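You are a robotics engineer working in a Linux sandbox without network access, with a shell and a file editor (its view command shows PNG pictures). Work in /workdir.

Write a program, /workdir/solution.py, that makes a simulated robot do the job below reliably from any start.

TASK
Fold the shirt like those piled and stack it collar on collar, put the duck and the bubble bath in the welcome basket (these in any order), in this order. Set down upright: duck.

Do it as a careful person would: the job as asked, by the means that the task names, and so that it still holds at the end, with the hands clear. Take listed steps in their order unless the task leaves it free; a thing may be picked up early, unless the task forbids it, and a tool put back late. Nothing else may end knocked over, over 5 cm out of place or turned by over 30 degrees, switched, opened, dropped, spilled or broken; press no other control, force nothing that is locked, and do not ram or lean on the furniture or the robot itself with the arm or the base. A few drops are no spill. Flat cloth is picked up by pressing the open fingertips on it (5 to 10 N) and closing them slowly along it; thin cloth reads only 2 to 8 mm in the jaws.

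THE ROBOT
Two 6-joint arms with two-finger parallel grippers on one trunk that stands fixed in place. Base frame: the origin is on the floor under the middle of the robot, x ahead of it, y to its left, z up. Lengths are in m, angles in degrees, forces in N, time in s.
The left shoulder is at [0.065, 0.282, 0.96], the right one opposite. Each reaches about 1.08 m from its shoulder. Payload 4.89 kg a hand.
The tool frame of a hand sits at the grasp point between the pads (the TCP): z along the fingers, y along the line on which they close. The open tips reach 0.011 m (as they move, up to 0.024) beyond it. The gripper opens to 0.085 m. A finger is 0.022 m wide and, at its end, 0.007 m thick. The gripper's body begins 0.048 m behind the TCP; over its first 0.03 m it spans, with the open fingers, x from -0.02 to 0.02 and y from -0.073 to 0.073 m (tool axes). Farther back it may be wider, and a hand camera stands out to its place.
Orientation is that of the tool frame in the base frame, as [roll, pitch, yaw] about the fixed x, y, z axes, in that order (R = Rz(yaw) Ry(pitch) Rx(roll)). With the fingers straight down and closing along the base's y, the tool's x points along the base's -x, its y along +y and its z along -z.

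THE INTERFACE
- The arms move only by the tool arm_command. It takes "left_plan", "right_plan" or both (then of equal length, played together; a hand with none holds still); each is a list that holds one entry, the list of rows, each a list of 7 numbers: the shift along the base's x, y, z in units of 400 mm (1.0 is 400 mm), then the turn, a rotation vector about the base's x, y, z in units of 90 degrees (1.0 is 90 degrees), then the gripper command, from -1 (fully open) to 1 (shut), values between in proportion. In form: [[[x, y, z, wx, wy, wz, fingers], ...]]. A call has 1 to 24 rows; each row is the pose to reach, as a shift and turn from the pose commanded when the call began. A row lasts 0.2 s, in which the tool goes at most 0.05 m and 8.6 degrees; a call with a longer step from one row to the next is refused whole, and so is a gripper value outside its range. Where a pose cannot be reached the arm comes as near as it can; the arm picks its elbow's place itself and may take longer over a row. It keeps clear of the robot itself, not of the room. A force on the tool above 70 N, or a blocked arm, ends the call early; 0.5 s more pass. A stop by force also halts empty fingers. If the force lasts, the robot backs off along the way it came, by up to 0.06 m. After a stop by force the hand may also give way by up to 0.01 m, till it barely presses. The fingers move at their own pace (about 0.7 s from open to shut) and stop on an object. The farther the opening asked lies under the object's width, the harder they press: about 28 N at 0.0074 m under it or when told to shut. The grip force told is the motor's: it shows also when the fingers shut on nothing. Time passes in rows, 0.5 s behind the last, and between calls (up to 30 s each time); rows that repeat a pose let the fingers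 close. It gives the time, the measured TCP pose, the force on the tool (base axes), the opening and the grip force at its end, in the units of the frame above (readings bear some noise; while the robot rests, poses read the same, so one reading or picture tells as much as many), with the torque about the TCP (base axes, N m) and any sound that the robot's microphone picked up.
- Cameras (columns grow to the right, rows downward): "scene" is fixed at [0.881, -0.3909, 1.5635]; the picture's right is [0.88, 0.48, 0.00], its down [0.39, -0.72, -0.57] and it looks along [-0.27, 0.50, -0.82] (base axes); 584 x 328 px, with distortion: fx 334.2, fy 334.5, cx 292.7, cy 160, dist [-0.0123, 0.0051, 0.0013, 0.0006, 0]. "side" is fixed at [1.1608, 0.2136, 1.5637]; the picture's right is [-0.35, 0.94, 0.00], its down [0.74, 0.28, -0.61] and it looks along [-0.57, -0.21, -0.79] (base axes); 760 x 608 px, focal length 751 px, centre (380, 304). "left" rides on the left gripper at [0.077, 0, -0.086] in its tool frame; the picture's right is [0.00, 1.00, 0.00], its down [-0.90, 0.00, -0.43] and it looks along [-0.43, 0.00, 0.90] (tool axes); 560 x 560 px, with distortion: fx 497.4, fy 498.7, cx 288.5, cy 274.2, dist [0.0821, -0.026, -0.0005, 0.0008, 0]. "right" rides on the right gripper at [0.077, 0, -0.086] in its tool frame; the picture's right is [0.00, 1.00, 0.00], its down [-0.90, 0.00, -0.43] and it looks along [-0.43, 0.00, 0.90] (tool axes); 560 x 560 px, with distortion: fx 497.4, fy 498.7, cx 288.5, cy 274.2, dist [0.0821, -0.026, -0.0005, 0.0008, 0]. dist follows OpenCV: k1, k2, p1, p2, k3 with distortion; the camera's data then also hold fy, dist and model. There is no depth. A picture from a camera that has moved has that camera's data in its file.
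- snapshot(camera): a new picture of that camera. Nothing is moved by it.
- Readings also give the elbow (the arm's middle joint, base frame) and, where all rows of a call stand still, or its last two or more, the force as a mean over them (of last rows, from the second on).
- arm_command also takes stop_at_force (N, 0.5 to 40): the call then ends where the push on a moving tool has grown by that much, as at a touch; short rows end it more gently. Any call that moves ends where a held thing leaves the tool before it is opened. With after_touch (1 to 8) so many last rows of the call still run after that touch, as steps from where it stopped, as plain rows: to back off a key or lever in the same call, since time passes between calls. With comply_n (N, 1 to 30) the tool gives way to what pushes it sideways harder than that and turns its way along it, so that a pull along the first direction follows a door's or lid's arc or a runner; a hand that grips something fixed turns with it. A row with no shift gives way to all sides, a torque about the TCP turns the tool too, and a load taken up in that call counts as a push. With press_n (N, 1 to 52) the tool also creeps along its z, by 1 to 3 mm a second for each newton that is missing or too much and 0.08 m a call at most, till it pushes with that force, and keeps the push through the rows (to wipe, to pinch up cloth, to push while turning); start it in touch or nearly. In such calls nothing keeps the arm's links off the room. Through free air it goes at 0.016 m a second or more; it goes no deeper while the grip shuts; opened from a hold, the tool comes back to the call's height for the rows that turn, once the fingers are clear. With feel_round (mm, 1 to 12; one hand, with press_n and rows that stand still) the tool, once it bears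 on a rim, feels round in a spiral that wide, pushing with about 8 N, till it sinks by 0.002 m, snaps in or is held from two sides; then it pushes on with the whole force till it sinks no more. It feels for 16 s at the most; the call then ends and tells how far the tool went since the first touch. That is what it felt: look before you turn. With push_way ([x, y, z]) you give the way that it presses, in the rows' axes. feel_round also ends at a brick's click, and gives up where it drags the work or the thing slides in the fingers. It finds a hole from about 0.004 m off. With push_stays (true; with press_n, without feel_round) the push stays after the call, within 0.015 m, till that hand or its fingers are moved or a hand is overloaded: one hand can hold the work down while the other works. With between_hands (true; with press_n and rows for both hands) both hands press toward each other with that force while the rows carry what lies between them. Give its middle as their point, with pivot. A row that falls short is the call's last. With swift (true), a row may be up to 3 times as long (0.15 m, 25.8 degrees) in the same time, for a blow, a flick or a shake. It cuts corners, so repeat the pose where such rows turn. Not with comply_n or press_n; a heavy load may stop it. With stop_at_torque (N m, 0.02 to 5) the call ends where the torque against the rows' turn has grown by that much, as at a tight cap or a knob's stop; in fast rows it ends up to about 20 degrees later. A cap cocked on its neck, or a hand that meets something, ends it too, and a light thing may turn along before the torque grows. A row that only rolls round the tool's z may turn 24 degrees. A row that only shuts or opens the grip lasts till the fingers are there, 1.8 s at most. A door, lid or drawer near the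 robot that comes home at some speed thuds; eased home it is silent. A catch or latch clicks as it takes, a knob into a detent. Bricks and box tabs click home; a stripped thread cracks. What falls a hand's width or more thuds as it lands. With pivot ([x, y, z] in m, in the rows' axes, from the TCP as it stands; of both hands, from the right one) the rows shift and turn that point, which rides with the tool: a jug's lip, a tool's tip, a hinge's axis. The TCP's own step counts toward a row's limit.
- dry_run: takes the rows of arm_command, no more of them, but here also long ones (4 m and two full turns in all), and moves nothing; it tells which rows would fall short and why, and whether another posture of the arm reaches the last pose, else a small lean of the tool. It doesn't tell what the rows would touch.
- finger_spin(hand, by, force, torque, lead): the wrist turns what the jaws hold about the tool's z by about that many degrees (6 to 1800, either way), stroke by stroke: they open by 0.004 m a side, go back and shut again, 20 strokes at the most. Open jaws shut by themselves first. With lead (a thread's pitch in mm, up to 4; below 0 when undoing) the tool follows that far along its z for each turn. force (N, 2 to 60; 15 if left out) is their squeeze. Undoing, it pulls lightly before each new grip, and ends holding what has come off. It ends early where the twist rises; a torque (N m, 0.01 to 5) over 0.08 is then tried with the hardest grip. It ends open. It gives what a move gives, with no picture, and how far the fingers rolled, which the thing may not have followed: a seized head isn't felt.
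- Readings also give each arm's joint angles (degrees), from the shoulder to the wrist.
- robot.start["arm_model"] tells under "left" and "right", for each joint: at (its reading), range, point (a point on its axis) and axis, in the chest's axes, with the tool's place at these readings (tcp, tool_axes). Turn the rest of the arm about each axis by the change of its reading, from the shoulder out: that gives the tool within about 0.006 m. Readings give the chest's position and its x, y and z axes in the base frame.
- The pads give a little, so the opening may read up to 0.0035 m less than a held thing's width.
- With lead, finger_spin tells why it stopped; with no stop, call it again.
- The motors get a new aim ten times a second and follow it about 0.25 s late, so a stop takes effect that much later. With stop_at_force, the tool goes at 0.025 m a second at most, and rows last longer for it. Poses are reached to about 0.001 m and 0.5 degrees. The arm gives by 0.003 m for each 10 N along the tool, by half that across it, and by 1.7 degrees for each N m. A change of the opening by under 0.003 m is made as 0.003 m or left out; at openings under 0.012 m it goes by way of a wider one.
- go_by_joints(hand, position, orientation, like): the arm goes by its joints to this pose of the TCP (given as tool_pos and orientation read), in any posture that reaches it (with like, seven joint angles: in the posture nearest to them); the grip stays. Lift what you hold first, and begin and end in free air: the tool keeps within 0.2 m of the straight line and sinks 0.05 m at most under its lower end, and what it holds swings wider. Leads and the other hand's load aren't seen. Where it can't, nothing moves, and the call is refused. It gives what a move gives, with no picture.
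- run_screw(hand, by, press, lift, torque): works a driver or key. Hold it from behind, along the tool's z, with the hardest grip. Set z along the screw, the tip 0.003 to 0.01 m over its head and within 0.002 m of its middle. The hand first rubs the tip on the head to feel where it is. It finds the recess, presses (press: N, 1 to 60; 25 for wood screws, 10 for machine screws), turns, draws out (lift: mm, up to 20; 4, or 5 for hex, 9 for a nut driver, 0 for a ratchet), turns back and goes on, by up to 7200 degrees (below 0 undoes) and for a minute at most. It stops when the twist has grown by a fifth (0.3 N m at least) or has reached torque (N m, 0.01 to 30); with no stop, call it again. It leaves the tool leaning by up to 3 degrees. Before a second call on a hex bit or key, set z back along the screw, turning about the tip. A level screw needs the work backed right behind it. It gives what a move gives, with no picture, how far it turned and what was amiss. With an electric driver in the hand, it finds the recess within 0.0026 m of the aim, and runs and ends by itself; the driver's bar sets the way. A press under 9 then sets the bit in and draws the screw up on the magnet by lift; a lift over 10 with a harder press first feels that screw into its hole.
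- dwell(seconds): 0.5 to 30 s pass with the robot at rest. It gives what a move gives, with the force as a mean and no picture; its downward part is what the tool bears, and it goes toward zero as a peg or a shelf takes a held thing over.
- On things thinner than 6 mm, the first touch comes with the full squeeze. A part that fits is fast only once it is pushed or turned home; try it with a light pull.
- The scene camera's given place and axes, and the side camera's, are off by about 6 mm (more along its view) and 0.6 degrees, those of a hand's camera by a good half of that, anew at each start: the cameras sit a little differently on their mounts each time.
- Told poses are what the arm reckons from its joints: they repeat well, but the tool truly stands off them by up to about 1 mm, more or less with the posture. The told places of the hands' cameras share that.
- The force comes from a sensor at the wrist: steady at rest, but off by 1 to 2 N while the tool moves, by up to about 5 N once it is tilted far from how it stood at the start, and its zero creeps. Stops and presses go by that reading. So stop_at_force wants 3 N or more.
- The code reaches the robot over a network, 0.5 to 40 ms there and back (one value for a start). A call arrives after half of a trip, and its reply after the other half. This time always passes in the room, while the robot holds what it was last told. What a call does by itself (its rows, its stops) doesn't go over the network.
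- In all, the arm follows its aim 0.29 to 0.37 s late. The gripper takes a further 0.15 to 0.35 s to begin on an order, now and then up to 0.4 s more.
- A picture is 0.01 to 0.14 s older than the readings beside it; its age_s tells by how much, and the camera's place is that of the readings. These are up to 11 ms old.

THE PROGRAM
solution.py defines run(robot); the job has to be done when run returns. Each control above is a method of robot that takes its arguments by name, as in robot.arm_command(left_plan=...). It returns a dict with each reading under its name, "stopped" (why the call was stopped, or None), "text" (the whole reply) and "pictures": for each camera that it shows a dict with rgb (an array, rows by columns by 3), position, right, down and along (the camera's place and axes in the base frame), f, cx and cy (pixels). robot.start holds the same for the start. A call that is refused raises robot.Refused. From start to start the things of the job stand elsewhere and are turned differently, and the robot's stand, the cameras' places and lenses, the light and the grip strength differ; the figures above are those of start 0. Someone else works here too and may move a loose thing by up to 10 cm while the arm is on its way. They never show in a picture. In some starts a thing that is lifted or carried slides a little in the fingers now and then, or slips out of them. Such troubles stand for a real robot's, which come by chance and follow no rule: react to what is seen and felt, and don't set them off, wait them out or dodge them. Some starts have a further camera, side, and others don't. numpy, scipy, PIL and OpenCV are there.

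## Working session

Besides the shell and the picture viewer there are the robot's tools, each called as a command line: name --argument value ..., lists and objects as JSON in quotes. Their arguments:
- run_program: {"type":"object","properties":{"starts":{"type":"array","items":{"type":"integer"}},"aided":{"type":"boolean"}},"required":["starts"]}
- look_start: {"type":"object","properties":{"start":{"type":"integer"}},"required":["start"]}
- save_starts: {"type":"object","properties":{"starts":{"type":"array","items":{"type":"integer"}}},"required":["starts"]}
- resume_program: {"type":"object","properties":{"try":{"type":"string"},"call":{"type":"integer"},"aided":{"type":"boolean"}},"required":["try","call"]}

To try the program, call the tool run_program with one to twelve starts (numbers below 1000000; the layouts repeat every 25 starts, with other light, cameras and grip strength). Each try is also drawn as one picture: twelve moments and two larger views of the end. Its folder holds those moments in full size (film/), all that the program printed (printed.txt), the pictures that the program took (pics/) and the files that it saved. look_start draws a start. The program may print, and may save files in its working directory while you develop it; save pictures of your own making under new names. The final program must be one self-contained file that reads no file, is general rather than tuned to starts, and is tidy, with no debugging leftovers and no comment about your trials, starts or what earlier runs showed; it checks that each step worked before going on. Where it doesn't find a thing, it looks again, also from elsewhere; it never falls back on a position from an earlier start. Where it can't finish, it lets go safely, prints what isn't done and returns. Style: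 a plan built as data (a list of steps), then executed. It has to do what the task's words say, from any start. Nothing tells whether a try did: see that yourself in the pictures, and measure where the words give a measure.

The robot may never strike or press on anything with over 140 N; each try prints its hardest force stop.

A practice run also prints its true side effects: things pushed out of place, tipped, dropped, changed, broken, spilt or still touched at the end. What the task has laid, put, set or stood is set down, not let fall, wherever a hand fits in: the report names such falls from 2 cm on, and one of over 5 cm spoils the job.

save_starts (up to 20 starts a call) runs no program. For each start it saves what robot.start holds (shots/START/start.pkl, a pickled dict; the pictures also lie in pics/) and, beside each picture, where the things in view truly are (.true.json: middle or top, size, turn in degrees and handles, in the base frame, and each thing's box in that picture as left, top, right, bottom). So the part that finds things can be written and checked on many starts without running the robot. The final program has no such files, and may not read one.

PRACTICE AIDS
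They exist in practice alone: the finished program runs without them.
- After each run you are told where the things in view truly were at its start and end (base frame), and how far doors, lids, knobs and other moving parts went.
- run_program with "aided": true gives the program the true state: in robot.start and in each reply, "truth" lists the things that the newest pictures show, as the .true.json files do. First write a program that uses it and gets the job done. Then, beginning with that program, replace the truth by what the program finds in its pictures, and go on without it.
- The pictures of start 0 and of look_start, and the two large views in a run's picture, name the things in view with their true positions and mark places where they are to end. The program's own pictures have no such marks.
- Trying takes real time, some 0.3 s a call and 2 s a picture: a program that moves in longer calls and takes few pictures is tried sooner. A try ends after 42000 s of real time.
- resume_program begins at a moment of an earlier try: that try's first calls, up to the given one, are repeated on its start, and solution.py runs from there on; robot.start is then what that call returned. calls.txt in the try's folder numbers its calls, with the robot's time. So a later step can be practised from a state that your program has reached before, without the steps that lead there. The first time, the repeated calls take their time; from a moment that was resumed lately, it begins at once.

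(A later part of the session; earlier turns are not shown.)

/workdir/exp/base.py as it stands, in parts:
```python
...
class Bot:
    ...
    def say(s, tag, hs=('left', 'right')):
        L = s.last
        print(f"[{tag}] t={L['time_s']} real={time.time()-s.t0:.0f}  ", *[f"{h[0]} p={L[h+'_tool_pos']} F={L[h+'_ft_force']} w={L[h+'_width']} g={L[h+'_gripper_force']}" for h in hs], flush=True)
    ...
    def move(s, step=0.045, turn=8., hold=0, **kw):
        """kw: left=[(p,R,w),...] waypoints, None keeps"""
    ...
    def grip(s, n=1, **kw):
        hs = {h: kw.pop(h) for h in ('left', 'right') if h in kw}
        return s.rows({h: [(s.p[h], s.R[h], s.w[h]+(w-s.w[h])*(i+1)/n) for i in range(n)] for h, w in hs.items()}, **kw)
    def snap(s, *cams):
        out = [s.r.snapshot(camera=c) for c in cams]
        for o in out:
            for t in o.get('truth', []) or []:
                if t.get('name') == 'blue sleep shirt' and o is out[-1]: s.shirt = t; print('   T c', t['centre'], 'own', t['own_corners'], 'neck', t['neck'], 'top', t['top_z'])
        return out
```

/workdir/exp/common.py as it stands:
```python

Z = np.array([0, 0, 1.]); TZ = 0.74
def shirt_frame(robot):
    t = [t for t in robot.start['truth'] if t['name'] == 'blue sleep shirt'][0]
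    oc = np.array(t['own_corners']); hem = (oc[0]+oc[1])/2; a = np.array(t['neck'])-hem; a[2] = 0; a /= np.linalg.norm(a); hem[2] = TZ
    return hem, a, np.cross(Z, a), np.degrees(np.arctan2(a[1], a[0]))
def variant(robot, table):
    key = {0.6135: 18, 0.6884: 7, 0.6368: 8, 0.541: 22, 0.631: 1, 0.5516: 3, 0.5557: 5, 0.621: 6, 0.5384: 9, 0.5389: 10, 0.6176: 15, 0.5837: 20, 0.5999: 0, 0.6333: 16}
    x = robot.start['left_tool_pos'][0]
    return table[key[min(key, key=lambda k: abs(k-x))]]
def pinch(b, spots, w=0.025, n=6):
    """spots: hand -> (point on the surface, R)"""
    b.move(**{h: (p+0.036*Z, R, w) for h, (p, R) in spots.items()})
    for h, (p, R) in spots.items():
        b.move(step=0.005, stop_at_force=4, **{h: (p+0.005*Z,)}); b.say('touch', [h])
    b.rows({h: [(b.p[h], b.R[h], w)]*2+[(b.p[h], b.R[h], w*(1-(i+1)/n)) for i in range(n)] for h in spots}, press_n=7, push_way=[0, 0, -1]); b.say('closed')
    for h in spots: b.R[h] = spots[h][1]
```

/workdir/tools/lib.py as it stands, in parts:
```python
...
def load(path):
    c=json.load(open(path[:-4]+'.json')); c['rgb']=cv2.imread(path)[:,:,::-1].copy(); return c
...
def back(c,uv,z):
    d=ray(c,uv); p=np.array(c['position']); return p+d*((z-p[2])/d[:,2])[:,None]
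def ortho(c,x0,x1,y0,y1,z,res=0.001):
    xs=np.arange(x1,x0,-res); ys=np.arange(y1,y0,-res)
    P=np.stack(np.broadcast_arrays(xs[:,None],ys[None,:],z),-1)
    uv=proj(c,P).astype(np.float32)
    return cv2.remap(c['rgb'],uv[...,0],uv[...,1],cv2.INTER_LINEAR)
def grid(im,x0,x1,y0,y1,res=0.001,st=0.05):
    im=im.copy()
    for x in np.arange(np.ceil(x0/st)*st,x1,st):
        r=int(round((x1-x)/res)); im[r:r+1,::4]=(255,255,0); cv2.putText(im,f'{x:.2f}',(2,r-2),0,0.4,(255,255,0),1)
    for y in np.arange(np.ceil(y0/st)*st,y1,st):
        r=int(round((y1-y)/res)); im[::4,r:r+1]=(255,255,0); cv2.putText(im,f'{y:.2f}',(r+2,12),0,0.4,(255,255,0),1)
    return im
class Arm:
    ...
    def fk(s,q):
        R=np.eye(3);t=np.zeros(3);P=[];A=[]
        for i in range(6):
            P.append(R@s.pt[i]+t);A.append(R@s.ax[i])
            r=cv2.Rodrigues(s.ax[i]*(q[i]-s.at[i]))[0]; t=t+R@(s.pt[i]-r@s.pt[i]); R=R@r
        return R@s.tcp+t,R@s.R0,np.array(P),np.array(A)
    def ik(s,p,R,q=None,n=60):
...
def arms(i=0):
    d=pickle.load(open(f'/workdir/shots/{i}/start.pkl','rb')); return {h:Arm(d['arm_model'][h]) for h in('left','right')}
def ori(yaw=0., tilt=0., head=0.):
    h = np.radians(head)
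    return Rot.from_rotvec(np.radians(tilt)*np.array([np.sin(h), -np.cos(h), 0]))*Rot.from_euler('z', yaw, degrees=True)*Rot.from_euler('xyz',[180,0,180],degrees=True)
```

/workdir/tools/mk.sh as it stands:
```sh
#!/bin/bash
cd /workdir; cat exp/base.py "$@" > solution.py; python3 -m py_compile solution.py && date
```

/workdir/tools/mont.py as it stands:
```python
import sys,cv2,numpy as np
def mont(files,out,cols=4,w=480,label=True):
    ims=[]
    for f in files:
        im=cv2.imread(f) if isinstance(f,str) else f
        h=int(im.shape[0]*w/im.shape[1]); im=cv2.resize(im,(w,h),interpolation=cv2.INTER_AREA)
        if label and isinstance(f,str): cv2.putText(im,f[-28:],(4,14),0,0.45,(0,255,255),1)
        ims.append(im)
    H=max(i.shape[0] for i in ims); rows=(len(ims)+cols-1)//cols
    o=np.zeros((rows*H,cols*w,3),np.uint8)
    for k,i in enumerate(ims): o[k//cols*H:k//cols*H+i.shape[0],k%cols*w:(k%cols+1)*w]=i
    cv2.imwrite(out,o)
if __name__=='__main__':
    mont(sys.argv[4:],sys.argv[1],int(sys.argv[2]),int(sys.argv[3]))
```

View /workdir/v/a.png

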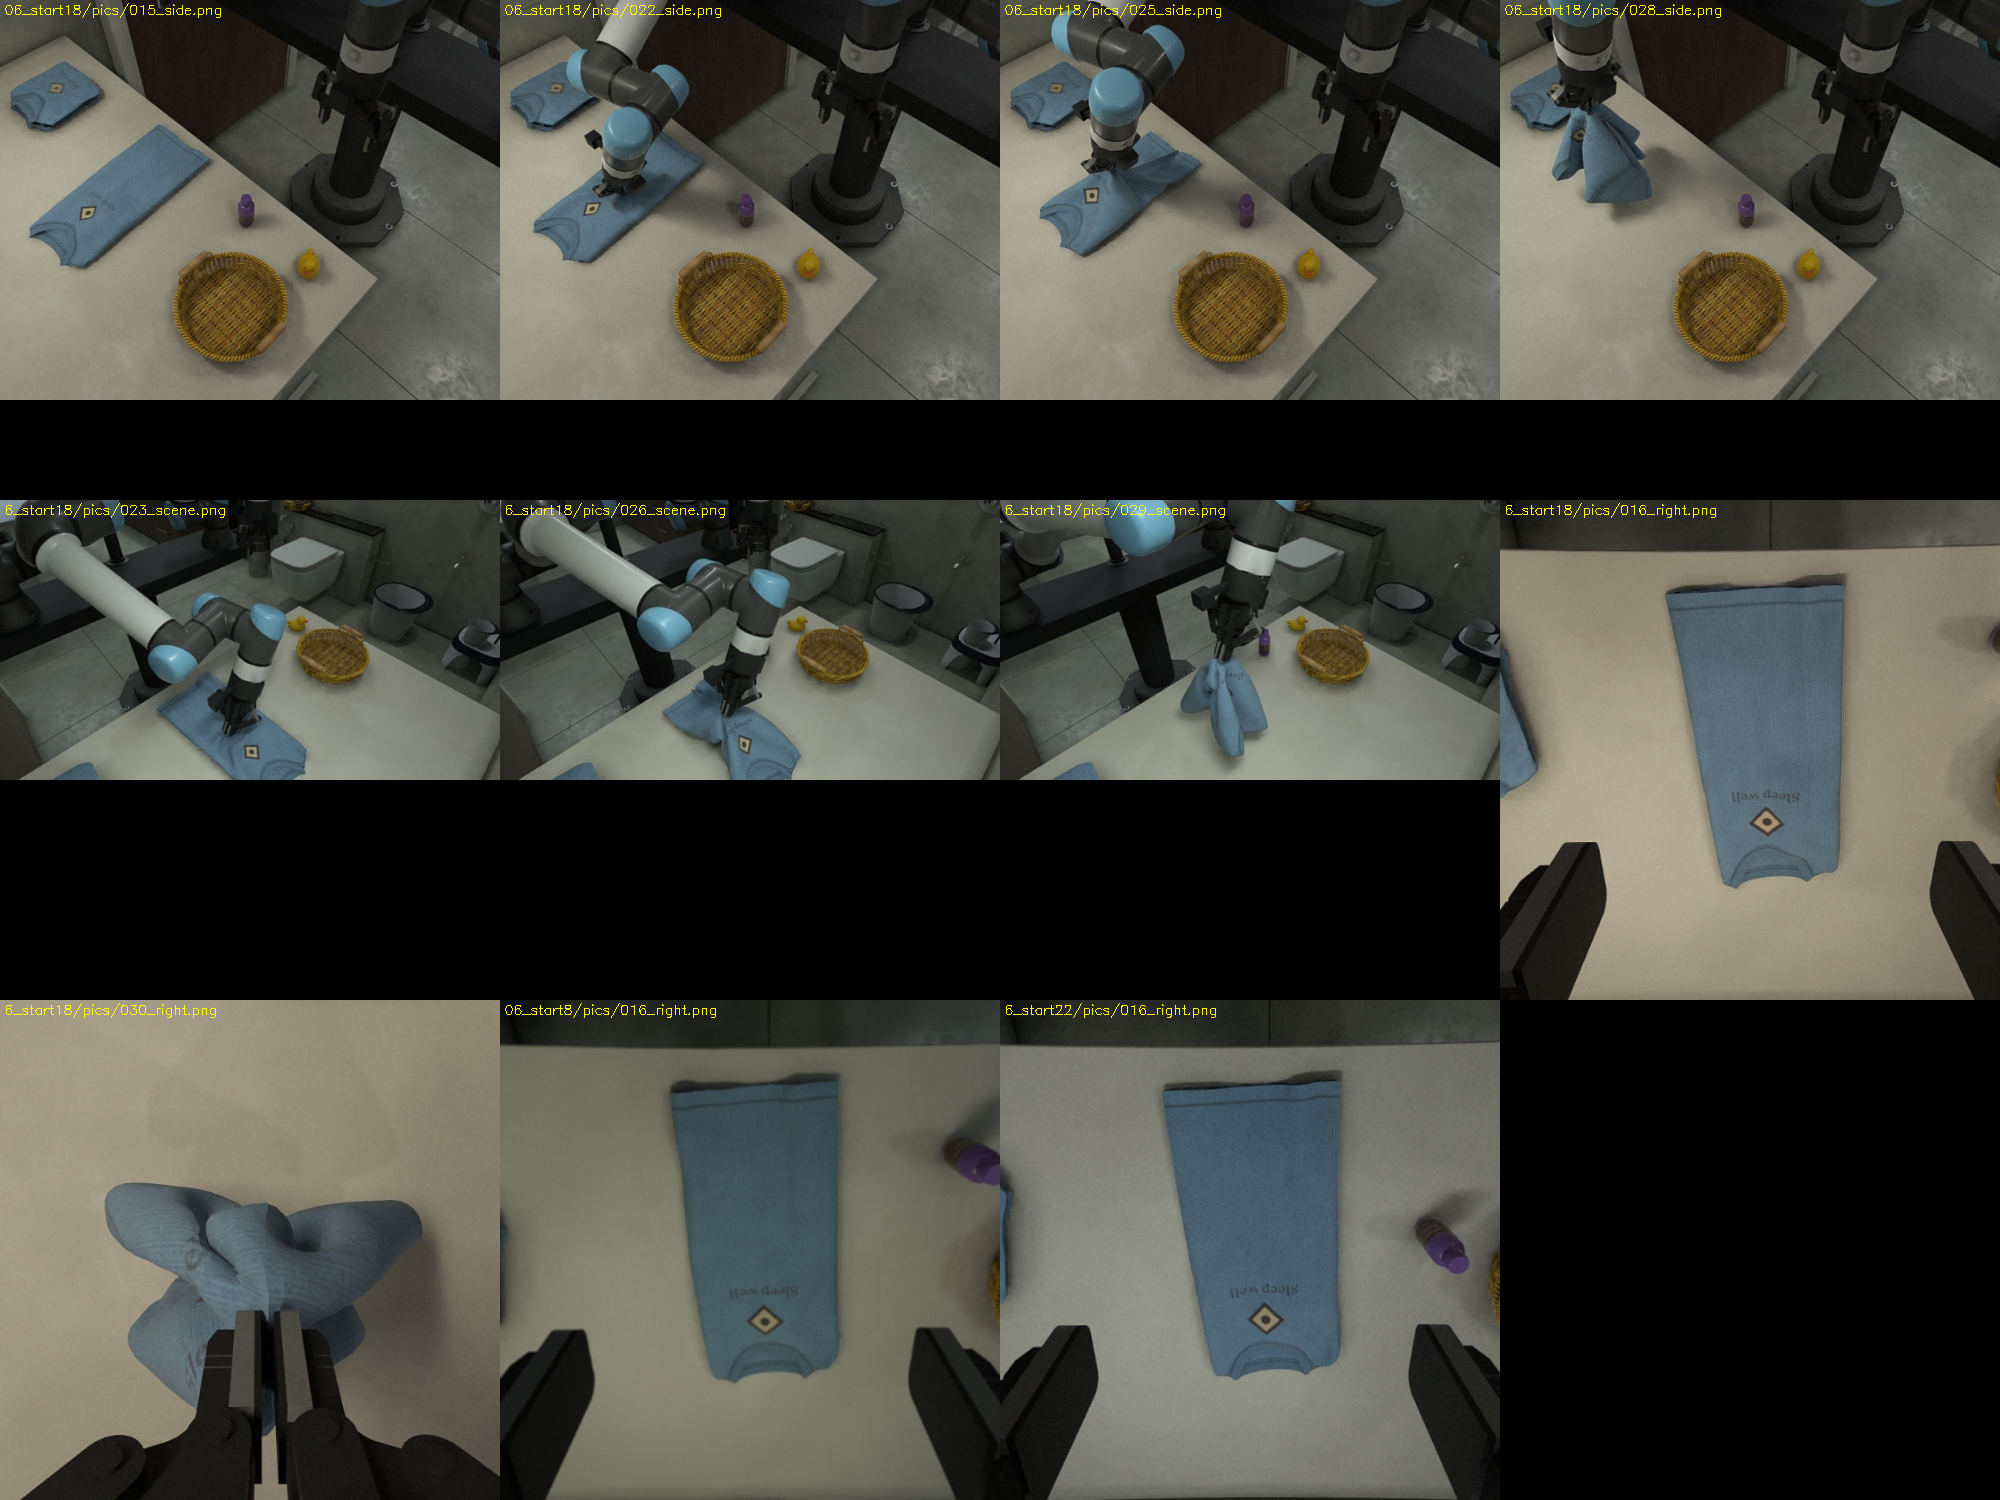

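```bash
cd /workdir; head -14 runs/006_start18/calls.txt | tail -5; cat >> exp/common.py <<'E'
def about(axis, deg): return Rot.from_rotvec(np.radians(deg)*np.asarray(axis, float))
def edge_grip(yaw, skew, pitch):
    """tool that holds the bundle's near edge; pitch 0: bundle level, 90: hanging"""
    flat = about([0, 1, 0], -90)*about([1, 0, 0], -skew)*ori(90)
    return about(Z, yaw)*about([0, 1, 0], pitch)*flat
E
cat > exp/e4.py <<'E'

def run(robot):
    b = Bot(robot)
    yaw = 1.9; a = np.array([np.cos(np.radians(yaw)), np.sin(np.radians(yaw)), 0]); l = np.cross(Z, a)
    hem = np.array([0.632, -0.163, TZ]); edge = 0.60
    M = hem+0.19*a
    RL, RR = ori(yaw-90, 20, yaw-90), ori(yaw+90, 20, yaw+90)
    g = 0.062; w = 0.04
    b.move(left=(M+g*l+0.25*Z+[-0.1, 0.1, 0], RL, w), right=(M-g*l+0.15*Z, RR, w))
    b.move(left=(M+g*l+0.12*Z, RL, w)); b.say('above'); b.snap('side')
    pinch(b, {'left': (M+g*l+0.005*Z, RL), 'right': (M-g*l+0.005*Z, RR)}, w, n=3); b.snap('side', 'scene')
    def at(x, h, pitch=0):
        c = M+(x-M[0])*a+h*Z; T = about(l, -pitch)
        return dict(left=(c+g*l, T*RL), right=(c-g*l, T*RR))
    def path(*pts): return {h: [at(*p)[h] for p in pts] for h in ('left', 'right')}
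    b.move(step=0.025, **path((M[0]-0.02, 0.12))); b.snap('side', 'scene')
    b.move(step=0.025, **path((edge+0.16, 0.235))); b.say('up'); b.snap('side', 'scene')
    b.move(step=0.025, **path((edge+0.05, 0.125, 20))); b.snap('side', 'scene')
    b.move(step=0.025, **path((edge-0.05, 0.025, 40))); b.say('down'); b.snap('side', 'scene')
    b.grip(left=0.04, right=0.04)
    b.move(step=0.025, **path((edge-0.10, 0.07, 40))); b.snap('side', 'scene')
    b.move(left=([0.5, 0.25, 0.95], RL, 0.085), right=([0.5, -0.2, 0.95], RR, 0.085))
    b.move(right=([0.58, -0.17, 1.05], ori(0), 0.085)); b.say('end')
    b.snap('side', 'scene', 'right')
E
tools/mk.sh exp/common.py exp/e4.py; cd tools; python3 - <<'E'
from lib import *
np.set_printoptions(precision=3,suppress=True)
Z=np.array([0,0,1.])
def about(axis, deg): return Rot.from_rotvec(np.radians(deg)*np.asarray(axis, float))
def edge_grip(yaw, skew, pitch):
    flat = about([0, 1, 0], -90)*about([1, 0, 0], -skew)*ori(90)
    return about(Z, yaw)*about([0, 1, 0], pitch)*flat
A=arms(18)['right']
print(edge_grip(0,35,0).as_matrix())
for p,y,k,pi in [([0.57,-0.16,0.74],0,35,0),([0.57,-0.16,0.74],0,0,0),([0.57,-0.3,0.74],0,35,0),([0.7,-0.2,1.0],0,35,90),([0.87,-0.51,0.97],0,35,90),([0.8,-0.51,0.88],0,35,60),([0.71,-0.51,0.8],0,35,15),([0.71,-0.51,0.8],18,35,15),([0.71,-0.51,0.8],18,45,15)]:
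    q=None
    for u in np.linspace(0,1,8): q,e=A.ik(np.array(p),edge_grip(y,k,90+(pi-90)*u),q)
    P=A.fk(q)[2]; print(p,y,k,pi,np.degrees(q).round(),round(e,4),P[2],P[3],P[4])
E
```

```text
10 24.7 s arm_command
11 24.7 s snapshot
12 24.8 s snapshot
13 27.8 s arm_command
14 28.8 s arm_command
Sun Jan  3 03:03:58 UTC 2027
[[-0.574 -0.     0.819]
 [-0.819  0.    -0.574]
 [-0.    -1.    -0.   ]]
[0.57, -0.16, 0.74] 0 35 0 [ 37.  81.  89. 260. 162. -90.] 0.0 [ 0.393 -0.164  1.026] [ 0.447 -0.123  0.64 ] [ 0.372 -0.021  0.64 ]
[0.57, -0.16, 0.74] 0 0 0 [ 23.  81. 110. 273. 113. -90.] 0.0529 [ 0.444 -0.249  1.024] [ 0.376 -0.278  0.639] [ 0.326 -0.161  0.639]
[0.57, -0.3, 0.74] 0 35 0 [ 20.  80. 105. 273. 145. -90.] 0.0144 [ 0.45  -0.267  1.03 ] [ 0.416 -0.28   0.64 ] [ 0.372 -0.161  0.64 ]
[0.7, -0.2, 1.0] 0 35 90 [ 19.  35.  68.  90. 123. -67.] 0.0 [ 0.287 -0.336  1.309] [ 0.649 -0.213  1.22 ] [ 0.608 -0.093  1.22 ]
[0.87, -0.51, 0.97] 0 35 90 [ -6.  48.  54. 106. 125. -97.] 0.0 [ 0.376 -0.447  1.243] [ 0.758 -0.487  1.161] [ 0.771 -0.361  1.161]
[0.8, -0.51, 0.88] 0 35 60 [ -8.  41.  96. 171. 121. -98.] 0.0 [ 0.336 -0.45   1.282] [ 0.602 -0.486  0.996] [ 0.619 -0.36   0.996]
[0.71, -0.51, 0.8] 0 35 15 [-11.  64. 111. 251. 115. -93.] 0.0 [ 0.437 -0.485  1.145] [ 0.472 -0.492  0.754] [ 0.496 -0.367  0.754]
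[0.71, -0.51, 0.8] 18 35 15 [-21.  64. 116. 258.  87. -99.] 0.0001 [ 0.42  -0.548  1.146] [ 0.42  -0.549  0.754] [ 0.465 -0.43   0.754]
[0.71, -0.51, 0.8] 18 45 15 [-15.  65. 113. 257. 103. -98.] 0.0 [ 0.435 -0.512  1.138] [ 0.449 -0.516  0.746] [ 0.482 -0.394  0.746]
```

resume_program --try "runs/006_start18" --call 12 --aided true

```text
start 18: the program ran to its end; ended at 57 s after 30 calls; force stops 0; side effects: none; picture: runs/007_start18/film.png
truly, at the start (base frame, m): blue sleep shirt middle [0.845, -0.185, 0.742], its own corners (two of the hem, then the upper outer ends) [[0.635, -0.041, 0.742], [0.645, -0.342, 0.743], [0.954, -0.411, 0.743], [0.938, 0.049, 0.743]], the middle of its top edge [1.025, -0.179, 0.742], 100% lying open; duck middle [0.683, 0.263, 0.767], turned 123.0 degrees; welcome basket top [0.85, 0.215, 0.747], turned 0.0 degrees; bubble bath middle [0.689, 0.096, 0.786], turned -93.0 degrees; welcome basket middle [0.85, 0.215, 0.775], turned 0.0 degrees; folded blue sleep shirt middle [0.77, -0.511, 0.77], turned -90.0 degrees; folded blue sleep shirt middle [0.776, -0.517, 0.75], turned -92.0 degrees
truly, at the end (base frame, m): blue sleep shirt middle [0.628, -0.158, 0.75], its own corners (two of the hem, then the upper outer ends) [[0.688, -0.073, 0.745], [0.71, -0.245, 0.744], [0.651, -0.152, 0.747], [0.681, -0.147, 0.749]], the middle of its top edge [0.728, -0.159, 0.742], 29% lying open; duck middle [0.683, 0.263, 0.767], turned 123.0 degrees; welcome basket top [0.85, 0.215, 0.747], turned 0.0 degrees; bubble bath middle [0.689, 0.096, 0.786], turned -93.0 degrees; welcome basket middle [0.85, 0.215, 0.775], turned 0.0 degrees
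[above] t=29.4 real=3   l p=[0.8197, -0.0949, 0.8601] F=[-0.6, -0.1, 0.0] w=0.0396 g=0.0 r p=[0.8239, -0.2193, 0.8897] F=[-0.6, 0.0, -0.4] w=0.0405 g=0.0
   T c [0.835, -0.15, 0.747] own [[0.633, -0.124, 0.742], [0.632, -0.203, 0.741], [0.926, -0.123, 0.741], [0.934, -0.176, 0.746]] neck [1.014, -0.15, 0.742] top 0.765
STOPPED stopped in row 5 (left hand): the force on the tool changed by as much as was asked; the c
[touch] t=32.2 real=16   l p=[0.8202, -0.0949, 0.7698] F=[0.1, 0.3, 2.0] w=0.04 g=0.1
STOPPED stopped in row 5 (right hand): the force on the tool changed by as much as was asked; the 
[touch] t=33.8 real=28   r p=[0.8246, -0.2188, 0.7689] F=[-0.7, 0.4, 1.8] w=0.0405 g=0.0
[closed] t=41.2 real=116   l p=[0.8202, -0.0943, 0.7708] F=[-0.9, 0.7, 7.0] w=0.0071 g=11.3 r p=[0.8251, -0.2191, 0.7701] F=[-1.4, 0.0, 7.8] w=0.0069 g=10.8
   T c [0.832, -0.151, 0.747] own [[0.649, -0.122, 0.742], [0.652, -0.205, 0.741], [0.911, -0.125, 0.741], [0.918, -0.178, 0.746]] neck [0.995, -0.151, 0.742] top 0.765
   T c [0.805, -0.155, 0.775] own [[0.668, -0.126, 0.742], [0.672, -0.204, 0.742], [0.847, -0.131, 0.741], [0.856, -0.187, 0.749]] neck [0.937, -0.164, 0.742] top 0.85
[up] t=44.3 real=153   l p=[0.7578, -0.0967, 0.9701] F=[-0.5, 0.1, 0.7] w=0.0069 g=10.6 r p=[0.7607, -0.2211, 0.9716] F=[-0.3, -0.3, -0.4] w=0.0064 g=10.0
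   T c [0.758, -0.154, 0.869] own [[0.734, -0.085, 0.771], [0.745, -0.224, 0.766], [0.737, -0.146, 0.828], [0.76, -0.15, 0.813]] neck [0.787, -0.166, 0.772] top 0.965
   T c [0.684, -0.158, 0.78] own [[0.713, -0.084, 0.742], [0.727, -0.227, 0.742], [0.678, -0.154, 0.744], [0.709, -0.143, 0.744]] neck [0.779, -0.167, 0.742] top 0.855
[down] t=48.4 real=205   l p=[0.5484, -0.1039, 0.7605] F=[1.0, -1.6, 2.3] w=0.0064 g=9.8 r p=[0.5513, -0.2274, 0.7613] F=[-0.8, 1.1, -1.0] w=0.006 g=8.4
   T c [0.628, -0.158, 0.752] own [[0.687, -0.074, 0.746], [0.71, -0.245, 0.745], [0.651, -0.152, 0.747], [0.681, -0.147, 0.749]] neck [0.727, -0.16, 0.742] top 0.776
   T c [0.628, -0.158, 0.75] own [[0.688, -0.073, 0.745], [0.71, -0.245, 0.744], [0.651, -0.152, 0.747], [0.681, -0.147, 0.749]] neck [0.728, -0.159, 0.742] top 0.777
[end] t=56.8 real=243   l p=[0.4995, 0.2496, 0.9457] F=[-0.8, -0.5, 0.1] w=0.0848 g=0.1 r p=[0.5791, -0.1699, 1.0466] F=[-0.1, -0.1, -0.2] w=0.0853 g=0.0
   T c [0.628, -0.158, 0.75] own [[0.688, -0.073, 0.745], [0.71, -0.245, 0.744], [0.651, -0.152, 0.747], [0.681, -0.147, 0.749]] neck [0.728, -0.159, 0.742] top 0.777
```

```bash
cd /workdir; python3 tools/mont.py v/a.png 4 500 $(ls runs/007_start18/pics/*side.png | tail -7)  $(ls runs/007_start18/pics/*right.png | tail -1) $(ls runs/007_start18/pics/*scene.png | tail -6 | head -4)
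```

```text
(no output)
```

View /workdir/v/a.png

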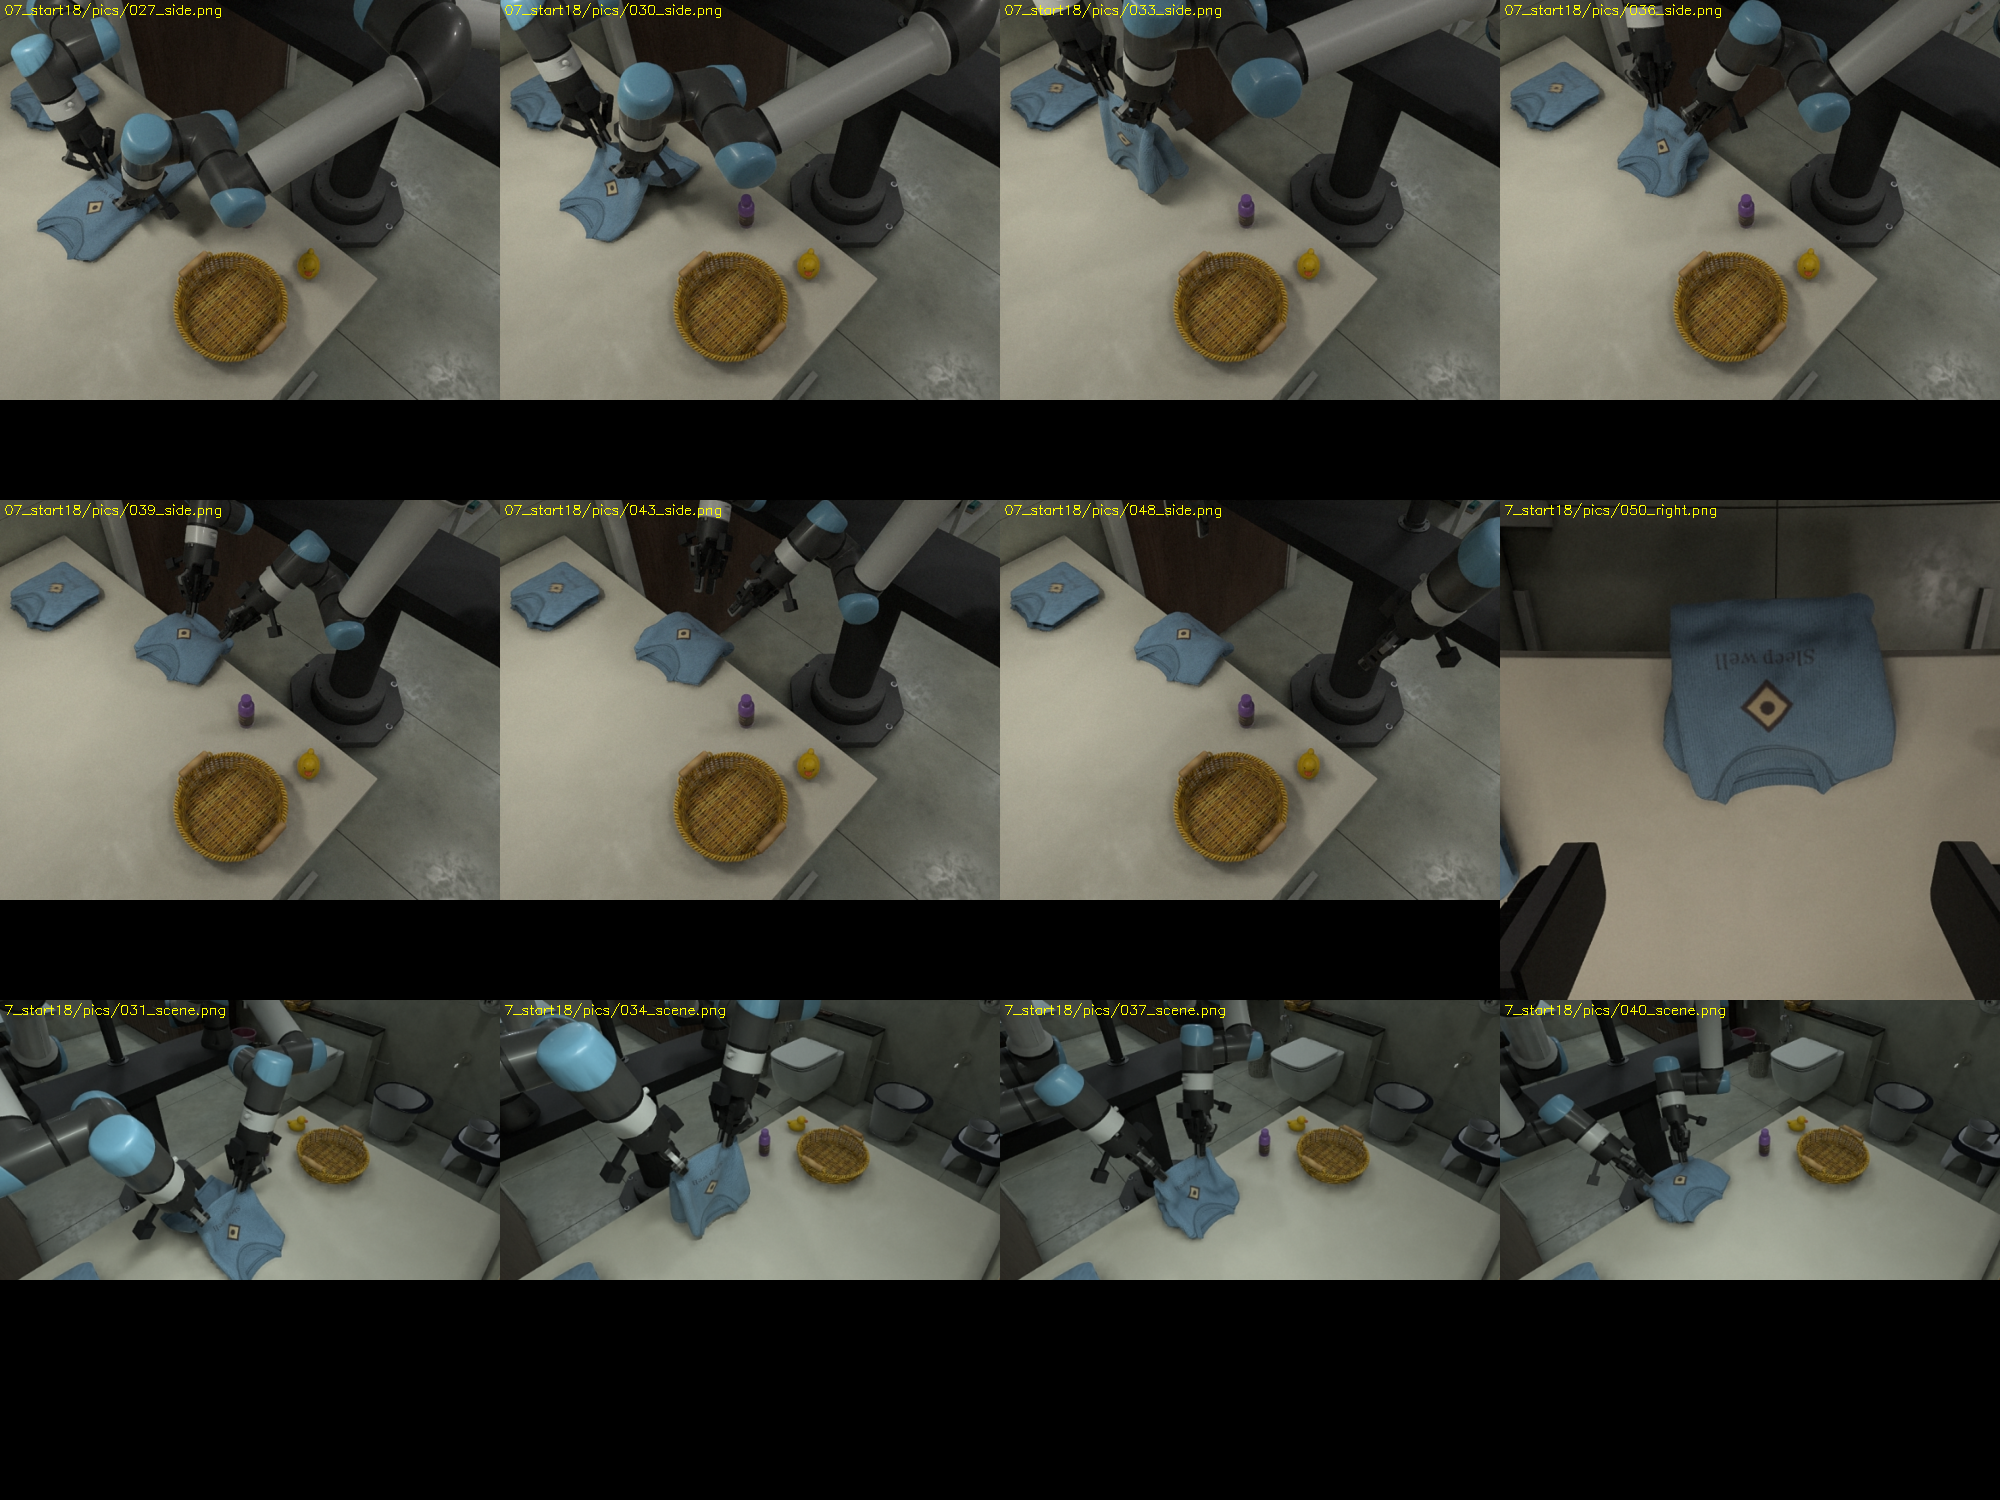

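```bash
cd /workdir; cat >> exp/common.py <<'E'
def look_at(eye, target, hint):
    """tool pose that puts the hand camera at eye, looking at target; hint: about where the camera sits from the tool axis"""
    v = np.array(target, float)-eye; v /= np.linalg.norm(v)
    u = np.array(hint, float); u -= (u@v)*v; u /= np.linalg.norm(u)
    x, z = 0.903*u-0.43*v, 0.43*u+0.903*v
    R = Rot.from_matrix(np.array([x, np.cross(z, x), z]).T)
    return np.array(eye)-R.apply([0.077, 0, -0.086]), R
E
cat > exp/e5.py <<'E'

def run(robot):
    b = Bot(robot)
    p, R = look_at([0.60, 0.22, 0.93], [0.62, -0.2, 0.80], [0, 0, 1])
    G = lambda pitch: edge_grip(0, 25, pitch)
    P = np.array([0.575, -0.16, 0.755])
    b.move(left=(p, R, 0.085), right=([0.50, -0.13, 0.9], G(60), 0.085))
    b.move(right=([0.49, -0.125, 0.77], G(12), 0.085)); b.say('before'); b.snap('left', 'right')
    b.move(step=0.02, right=(P,)); b.say('in'); b.snap('left', 'side')
    b.grip(right=0.0); b.say('shut'); b.snap('left', 'side')
    b.move(step=0.02, right=(P+0.07*Z,)); b.snap('left', 'side', 'scene')
    b.move(step=0.02, right=(P+0.16*Z,), hold=2); b.say('up'); b.snap('left', 'side', 'scene')
    b.move(step=0.02, right=(P+0.19*Z, G(45)), hold=2); b.snap('left', 'side', 'scene')
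    b.move(step=0.02, right=(P+0.2*Z, G(85)), hold=2); b.say('hang'); b.snap('left', 'side', 'scene')
E
tools/mk.sh exp/common.py exp/e5.py
```

```text
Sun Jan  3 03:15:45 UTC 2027
```

resume_program --try "runs/007_start18" --call 42 --aided true

```text
start 18: the program ran to its end; ended at 76 s after 26 calls; force stops 0; side effects: sleep shirt is still touched; picture: runs/008_start18/film.png
truly, at the start (base frame, m): blue sleep shirt middle [0.845, -0.185, 0.742], its own corners (two of the hem, then the upper outer ends) [[0.635, -0.041, 0.742], [0.645, -0.342, 0.743], [0.954, -0.411, 0.743], [0.938, 0.049, 0.743]], the middle of its top edge [1.025, -0.179, 0.742], 100% lying open; duck middle [0.683, 0.263, 0.767], turned 123.0 degrees; welcome basket top [0.85, 0.215, 0.747], turned 0.0 degrees; bubble bath middle [0.689, 0.096, 0.786], turned -93.0 degrees; welcome basket middle [0.85, 0.215, 0.775], turned 0.0 degrees; folded blue sleep shirt middle [0.77, -0.511, 0.77], turned -90.0 degrees; folded blue sleep shirt middle [0.776, -0.517, 0.75], turned -92.0 degrees
truly, at the end (base frame, m): blue sleep shirt middle [0.576, -0.174, 0.86], its own corners (two of the hem, then the upper outer ends) [[0.541, -0.153, 0.711], [0.555, -0.211, 0.739], [0.589, -0.184, 0.875], [0.576, -0.098, 0.752]], the middle of its top edge [0.634, -0.172, 0.819], 13% lying open; duck middle [0.683, 0.263, 0.767], turned 123.0 degrees; welcome basket top [0.85, 0.215, 0.747], turned 0.0 degrees; bubble bath middle [0.689, 0.096, 0.786], turned -93.0 degrees; welcome basket middle [0.85, 0.215, 0.775], turned 0.0 degrees; folded blue sleep shirt middle [0.77, -0.511, 0.77], turned -90.0 degrees
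[before] t=63.4 real=5   l p=[0.5886, 0.1448, 0.8801] F=[1.6, -1.2, 4.5] w=0.0848 g=0.0 r p=[0.5006, -0.1304, 0.7891] F=[-1.6, 0.7, 0.8] w=0.0853 g=0.0
   T c [0.628, -0.158, 0.75] own [[0.688, -0.073, 0.745], [0.71, -0.245, 0.744], [0.651, -0.152, 0.747], [0.681, -0.147, 0.749]] neck [0.728, -0.159, 0.742] top 0.777
[in] t=65.9 real=29   l p=[0.5885, 0.1447, 0.8802] F=[1.3, -1.1, 4.5] w=0.0848 g=0.1 r p=[0.5846, -0.1651, 0.7744] F=[-2.2, 0.5, 0.7] w=0.0853 g=0.1
   T c [0.629, -0.158, 0.749] own [[0.686, -0.073, 0.746], [0.71, -0.245, 0.744], [0.651, -0.152, 0.747], [0.681, -0.147, 0.749]] neck [0.728, -0.159, 0.742] top 0.779
[shut] t=68.0 real=65   l p=[0.5885, 0.1447, 0.8802] F=[1.3, -1.0, 4.3] w=0.0848 g=0.1 r p=[0.5851, -0.1648, 0.774] F=[-2.3, 0.6, 0.7] w=0.0048 g=23.9
   T c [0.635, -0.163, 0.755] own [[0.686, -0.072, 0.745], [0.717, -0.244, 0.742], [0.656, -0.154, 0.747], [0.686, -0.146, 0.748]] neck [0.734, -0.155, 0.742] top 0.787
   T c [0.631, -0.165, 0.782] own [[0.682, -0.069, 0.747], [0.716, -0.246, 0.745], [0.645, -0.163, 0.775], [0.679, -0.154, 0.76]] neck [0.705, -0.166, 0.745] top 0.845
[up] t=71.6 real=132   l p=[0.5885, 0.1447, 0.8802] F=[1.2, -0.8, 4.5] w=0.0848 g=0.1 r p=[0.5857, -0.1648, 0.9344] F=[-1.9, 0.1, 0.1] w=0.0048 g=23.8
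   T c [0.612, -0.173, 0.84] own [[0.565, -0.18, 0.697], [0.664, -0.256, 0.745], [0.632, -0.168, 0.862], [0.608, -0.102, 0.741]] neck [0.681, -0.174, 0.817] top 0.934
   T c [0.592, -0.173, 0.855] own [[0.552, -0.163, 0.71], [0.597, -0.232, 0.741], [0.616, -0.174, 0.873], [0.569, -0.105, 0.75]] neck [0.662, -0.169, 0.823] top 0.96
[hang] t=75.8 real=199   l p=[0.5885, 0.1447, 0.8802] F=[1.6, -0.8, 4.7] w=0.0848 g=0.2 r p=[0.585, -0.1647, 0.9738] F=[0.5, -0.5, 0.1] w=0.0043 g=23.9
   T c [0.576, -0.174, 0.86] own [[0.541, -0.153, 0.711], [0.555, -0.211, 0.739], [0.589, -0.184, 0.875], [0.576, -0.098, 0.752]] neck [0.634, -0.172, 0.819] top 0.972
```

```bash
cd /workdir; python3 tools/mont.py v/a.png 4 480 $(ls runs/008_start18/pics/*left.png | tail -7)  $(ls runs/008_start18/pics/*right.png | tail -1) $(ls runs/008_start18/pics/*side.png | tail -4)
```

```text
(no output)
```

View /workdir/v/a.png

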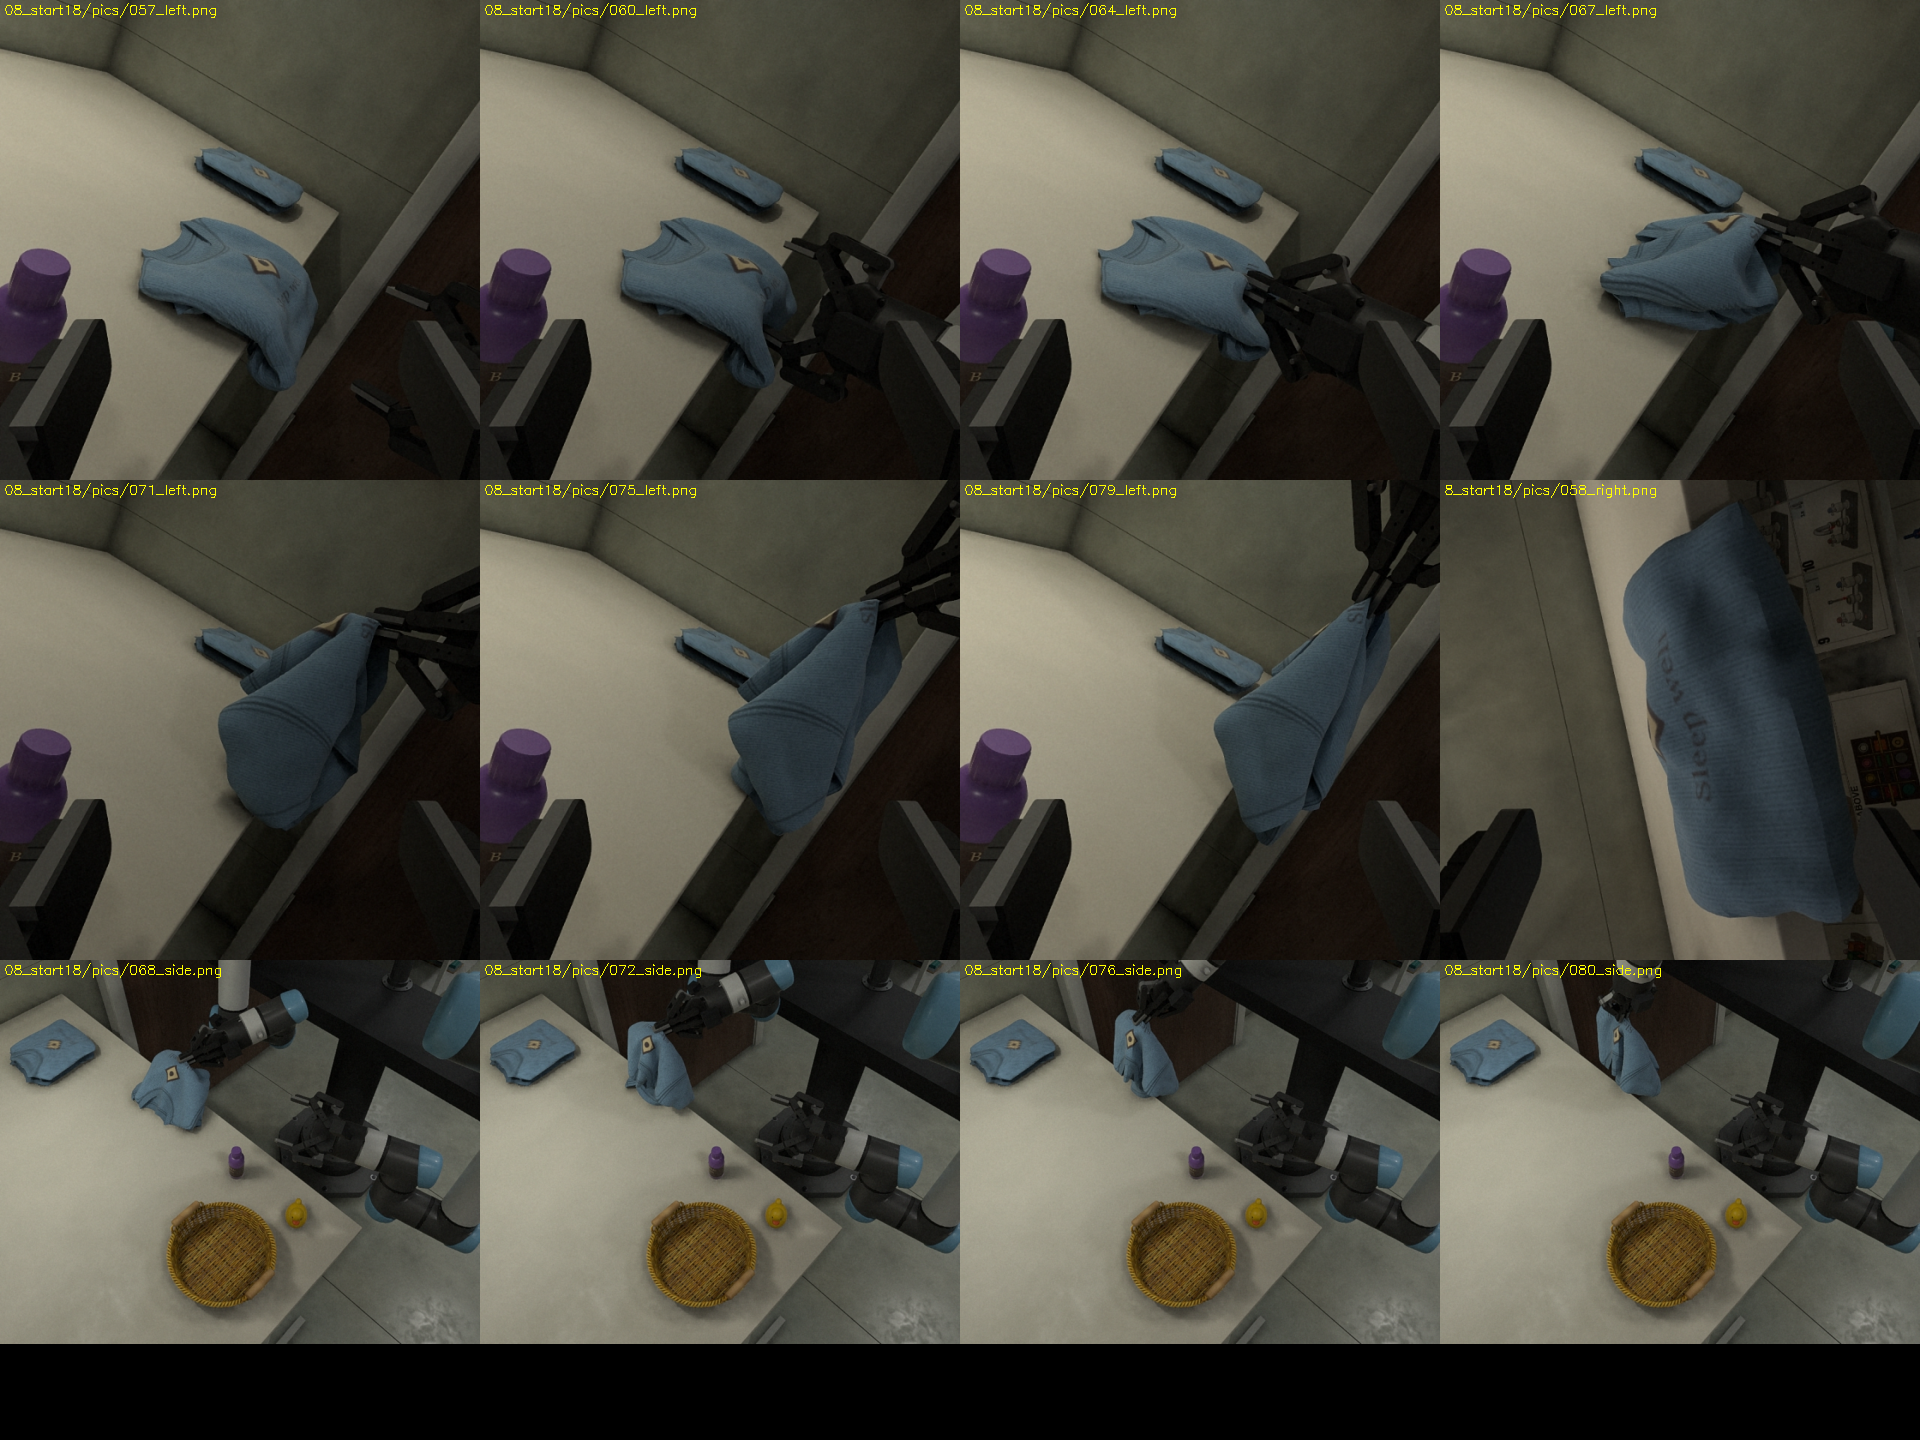

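```bash
cd /workdir; cat > tools/top.py <<'E'
import sys,glob
sys.path.insert(0,'/workdir/tools')
from lib import *
from mont import mont
def blue(im):
    f=im.astype(np.float32)+4; return (np.log(f[...,2]/f[...,0])>0.22)&(im.sum(-1)>40)
def view(path,z=0.75,half=0.25,res=0.001,centre=None):
    c=load(path)
    if centre is None:
        m=blue(c['rgb']).astype(np.uint8); n,lab,st,ce=cv2.connectedComponentsWithStats(m); k=1+np.argmax(st[1:,4]); ys,xs=np.nonzero(lab==k)
        P=back(c,np.c_[xs,ys][::20],z); centre=(P.min(0)+P.max(0))/2
    b=(centre[0]-half,centre[0]+half,centre[1]-half,centre[1]+half)
    return ortho(c,*b,z,res),b
if __name__=='__main__':
    ims=[]; half=float(sys.argv[1]); z=float(sys.argv[2])
    for p in sys.argv[3:]:
        if not p.endswith('.png'): p=sorted(glob.glob(p+'/pics/*right.png'))[-1]
        res=half/250; im,b=view(p,z,half,res); m=blue(im).astype(np.uint8)
        n,lab,st,ce=cv2.connectedComponentsWithStats(m); k=1+np.argmax(st[1:,4]); cn=max(cv2.findContours((lab==k).astype(np.uint8),0,1)[0],key=len)
        r=cv2.minAreaRect(cn); im=np.clip(im*(150/np.percentile(im,90)),0,255).astype(np.uint8); im=grid(im,*b,res)
        cv2.polylines(im,[np.int32(cv2.boxPoints(r))],True,(255,0,0),1)
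        t=f"{p.split('/')[1]} {r[1][0]*res:.3f}x{r[1][1]*res:.3f} fill {cv2.contourArea(cn)/r[1][0]/r[1][1]:.2f}"; print(t)
        cv2.putText(im,t,(40,490),0,0.55,(255,255,255),2); ims.append(im[:500,:500,::-1].copy())
    mont(ims,'/workdir/v/a.png',min(4,len(ims)),500)
E
python3 tools/top.py 0.25 0.748 runs/006_start18/pics/016_right.png runs/006_start8 runs/006_start22 runs/007_start18
```

```text
006_start18 0.396x0.181 fill 0.89
006_start8 0.387x0.179 fill 0.93
006_start22 0.388x0.183 fill 0.94
007_start18 0.194x0.216 fill 0.80
```

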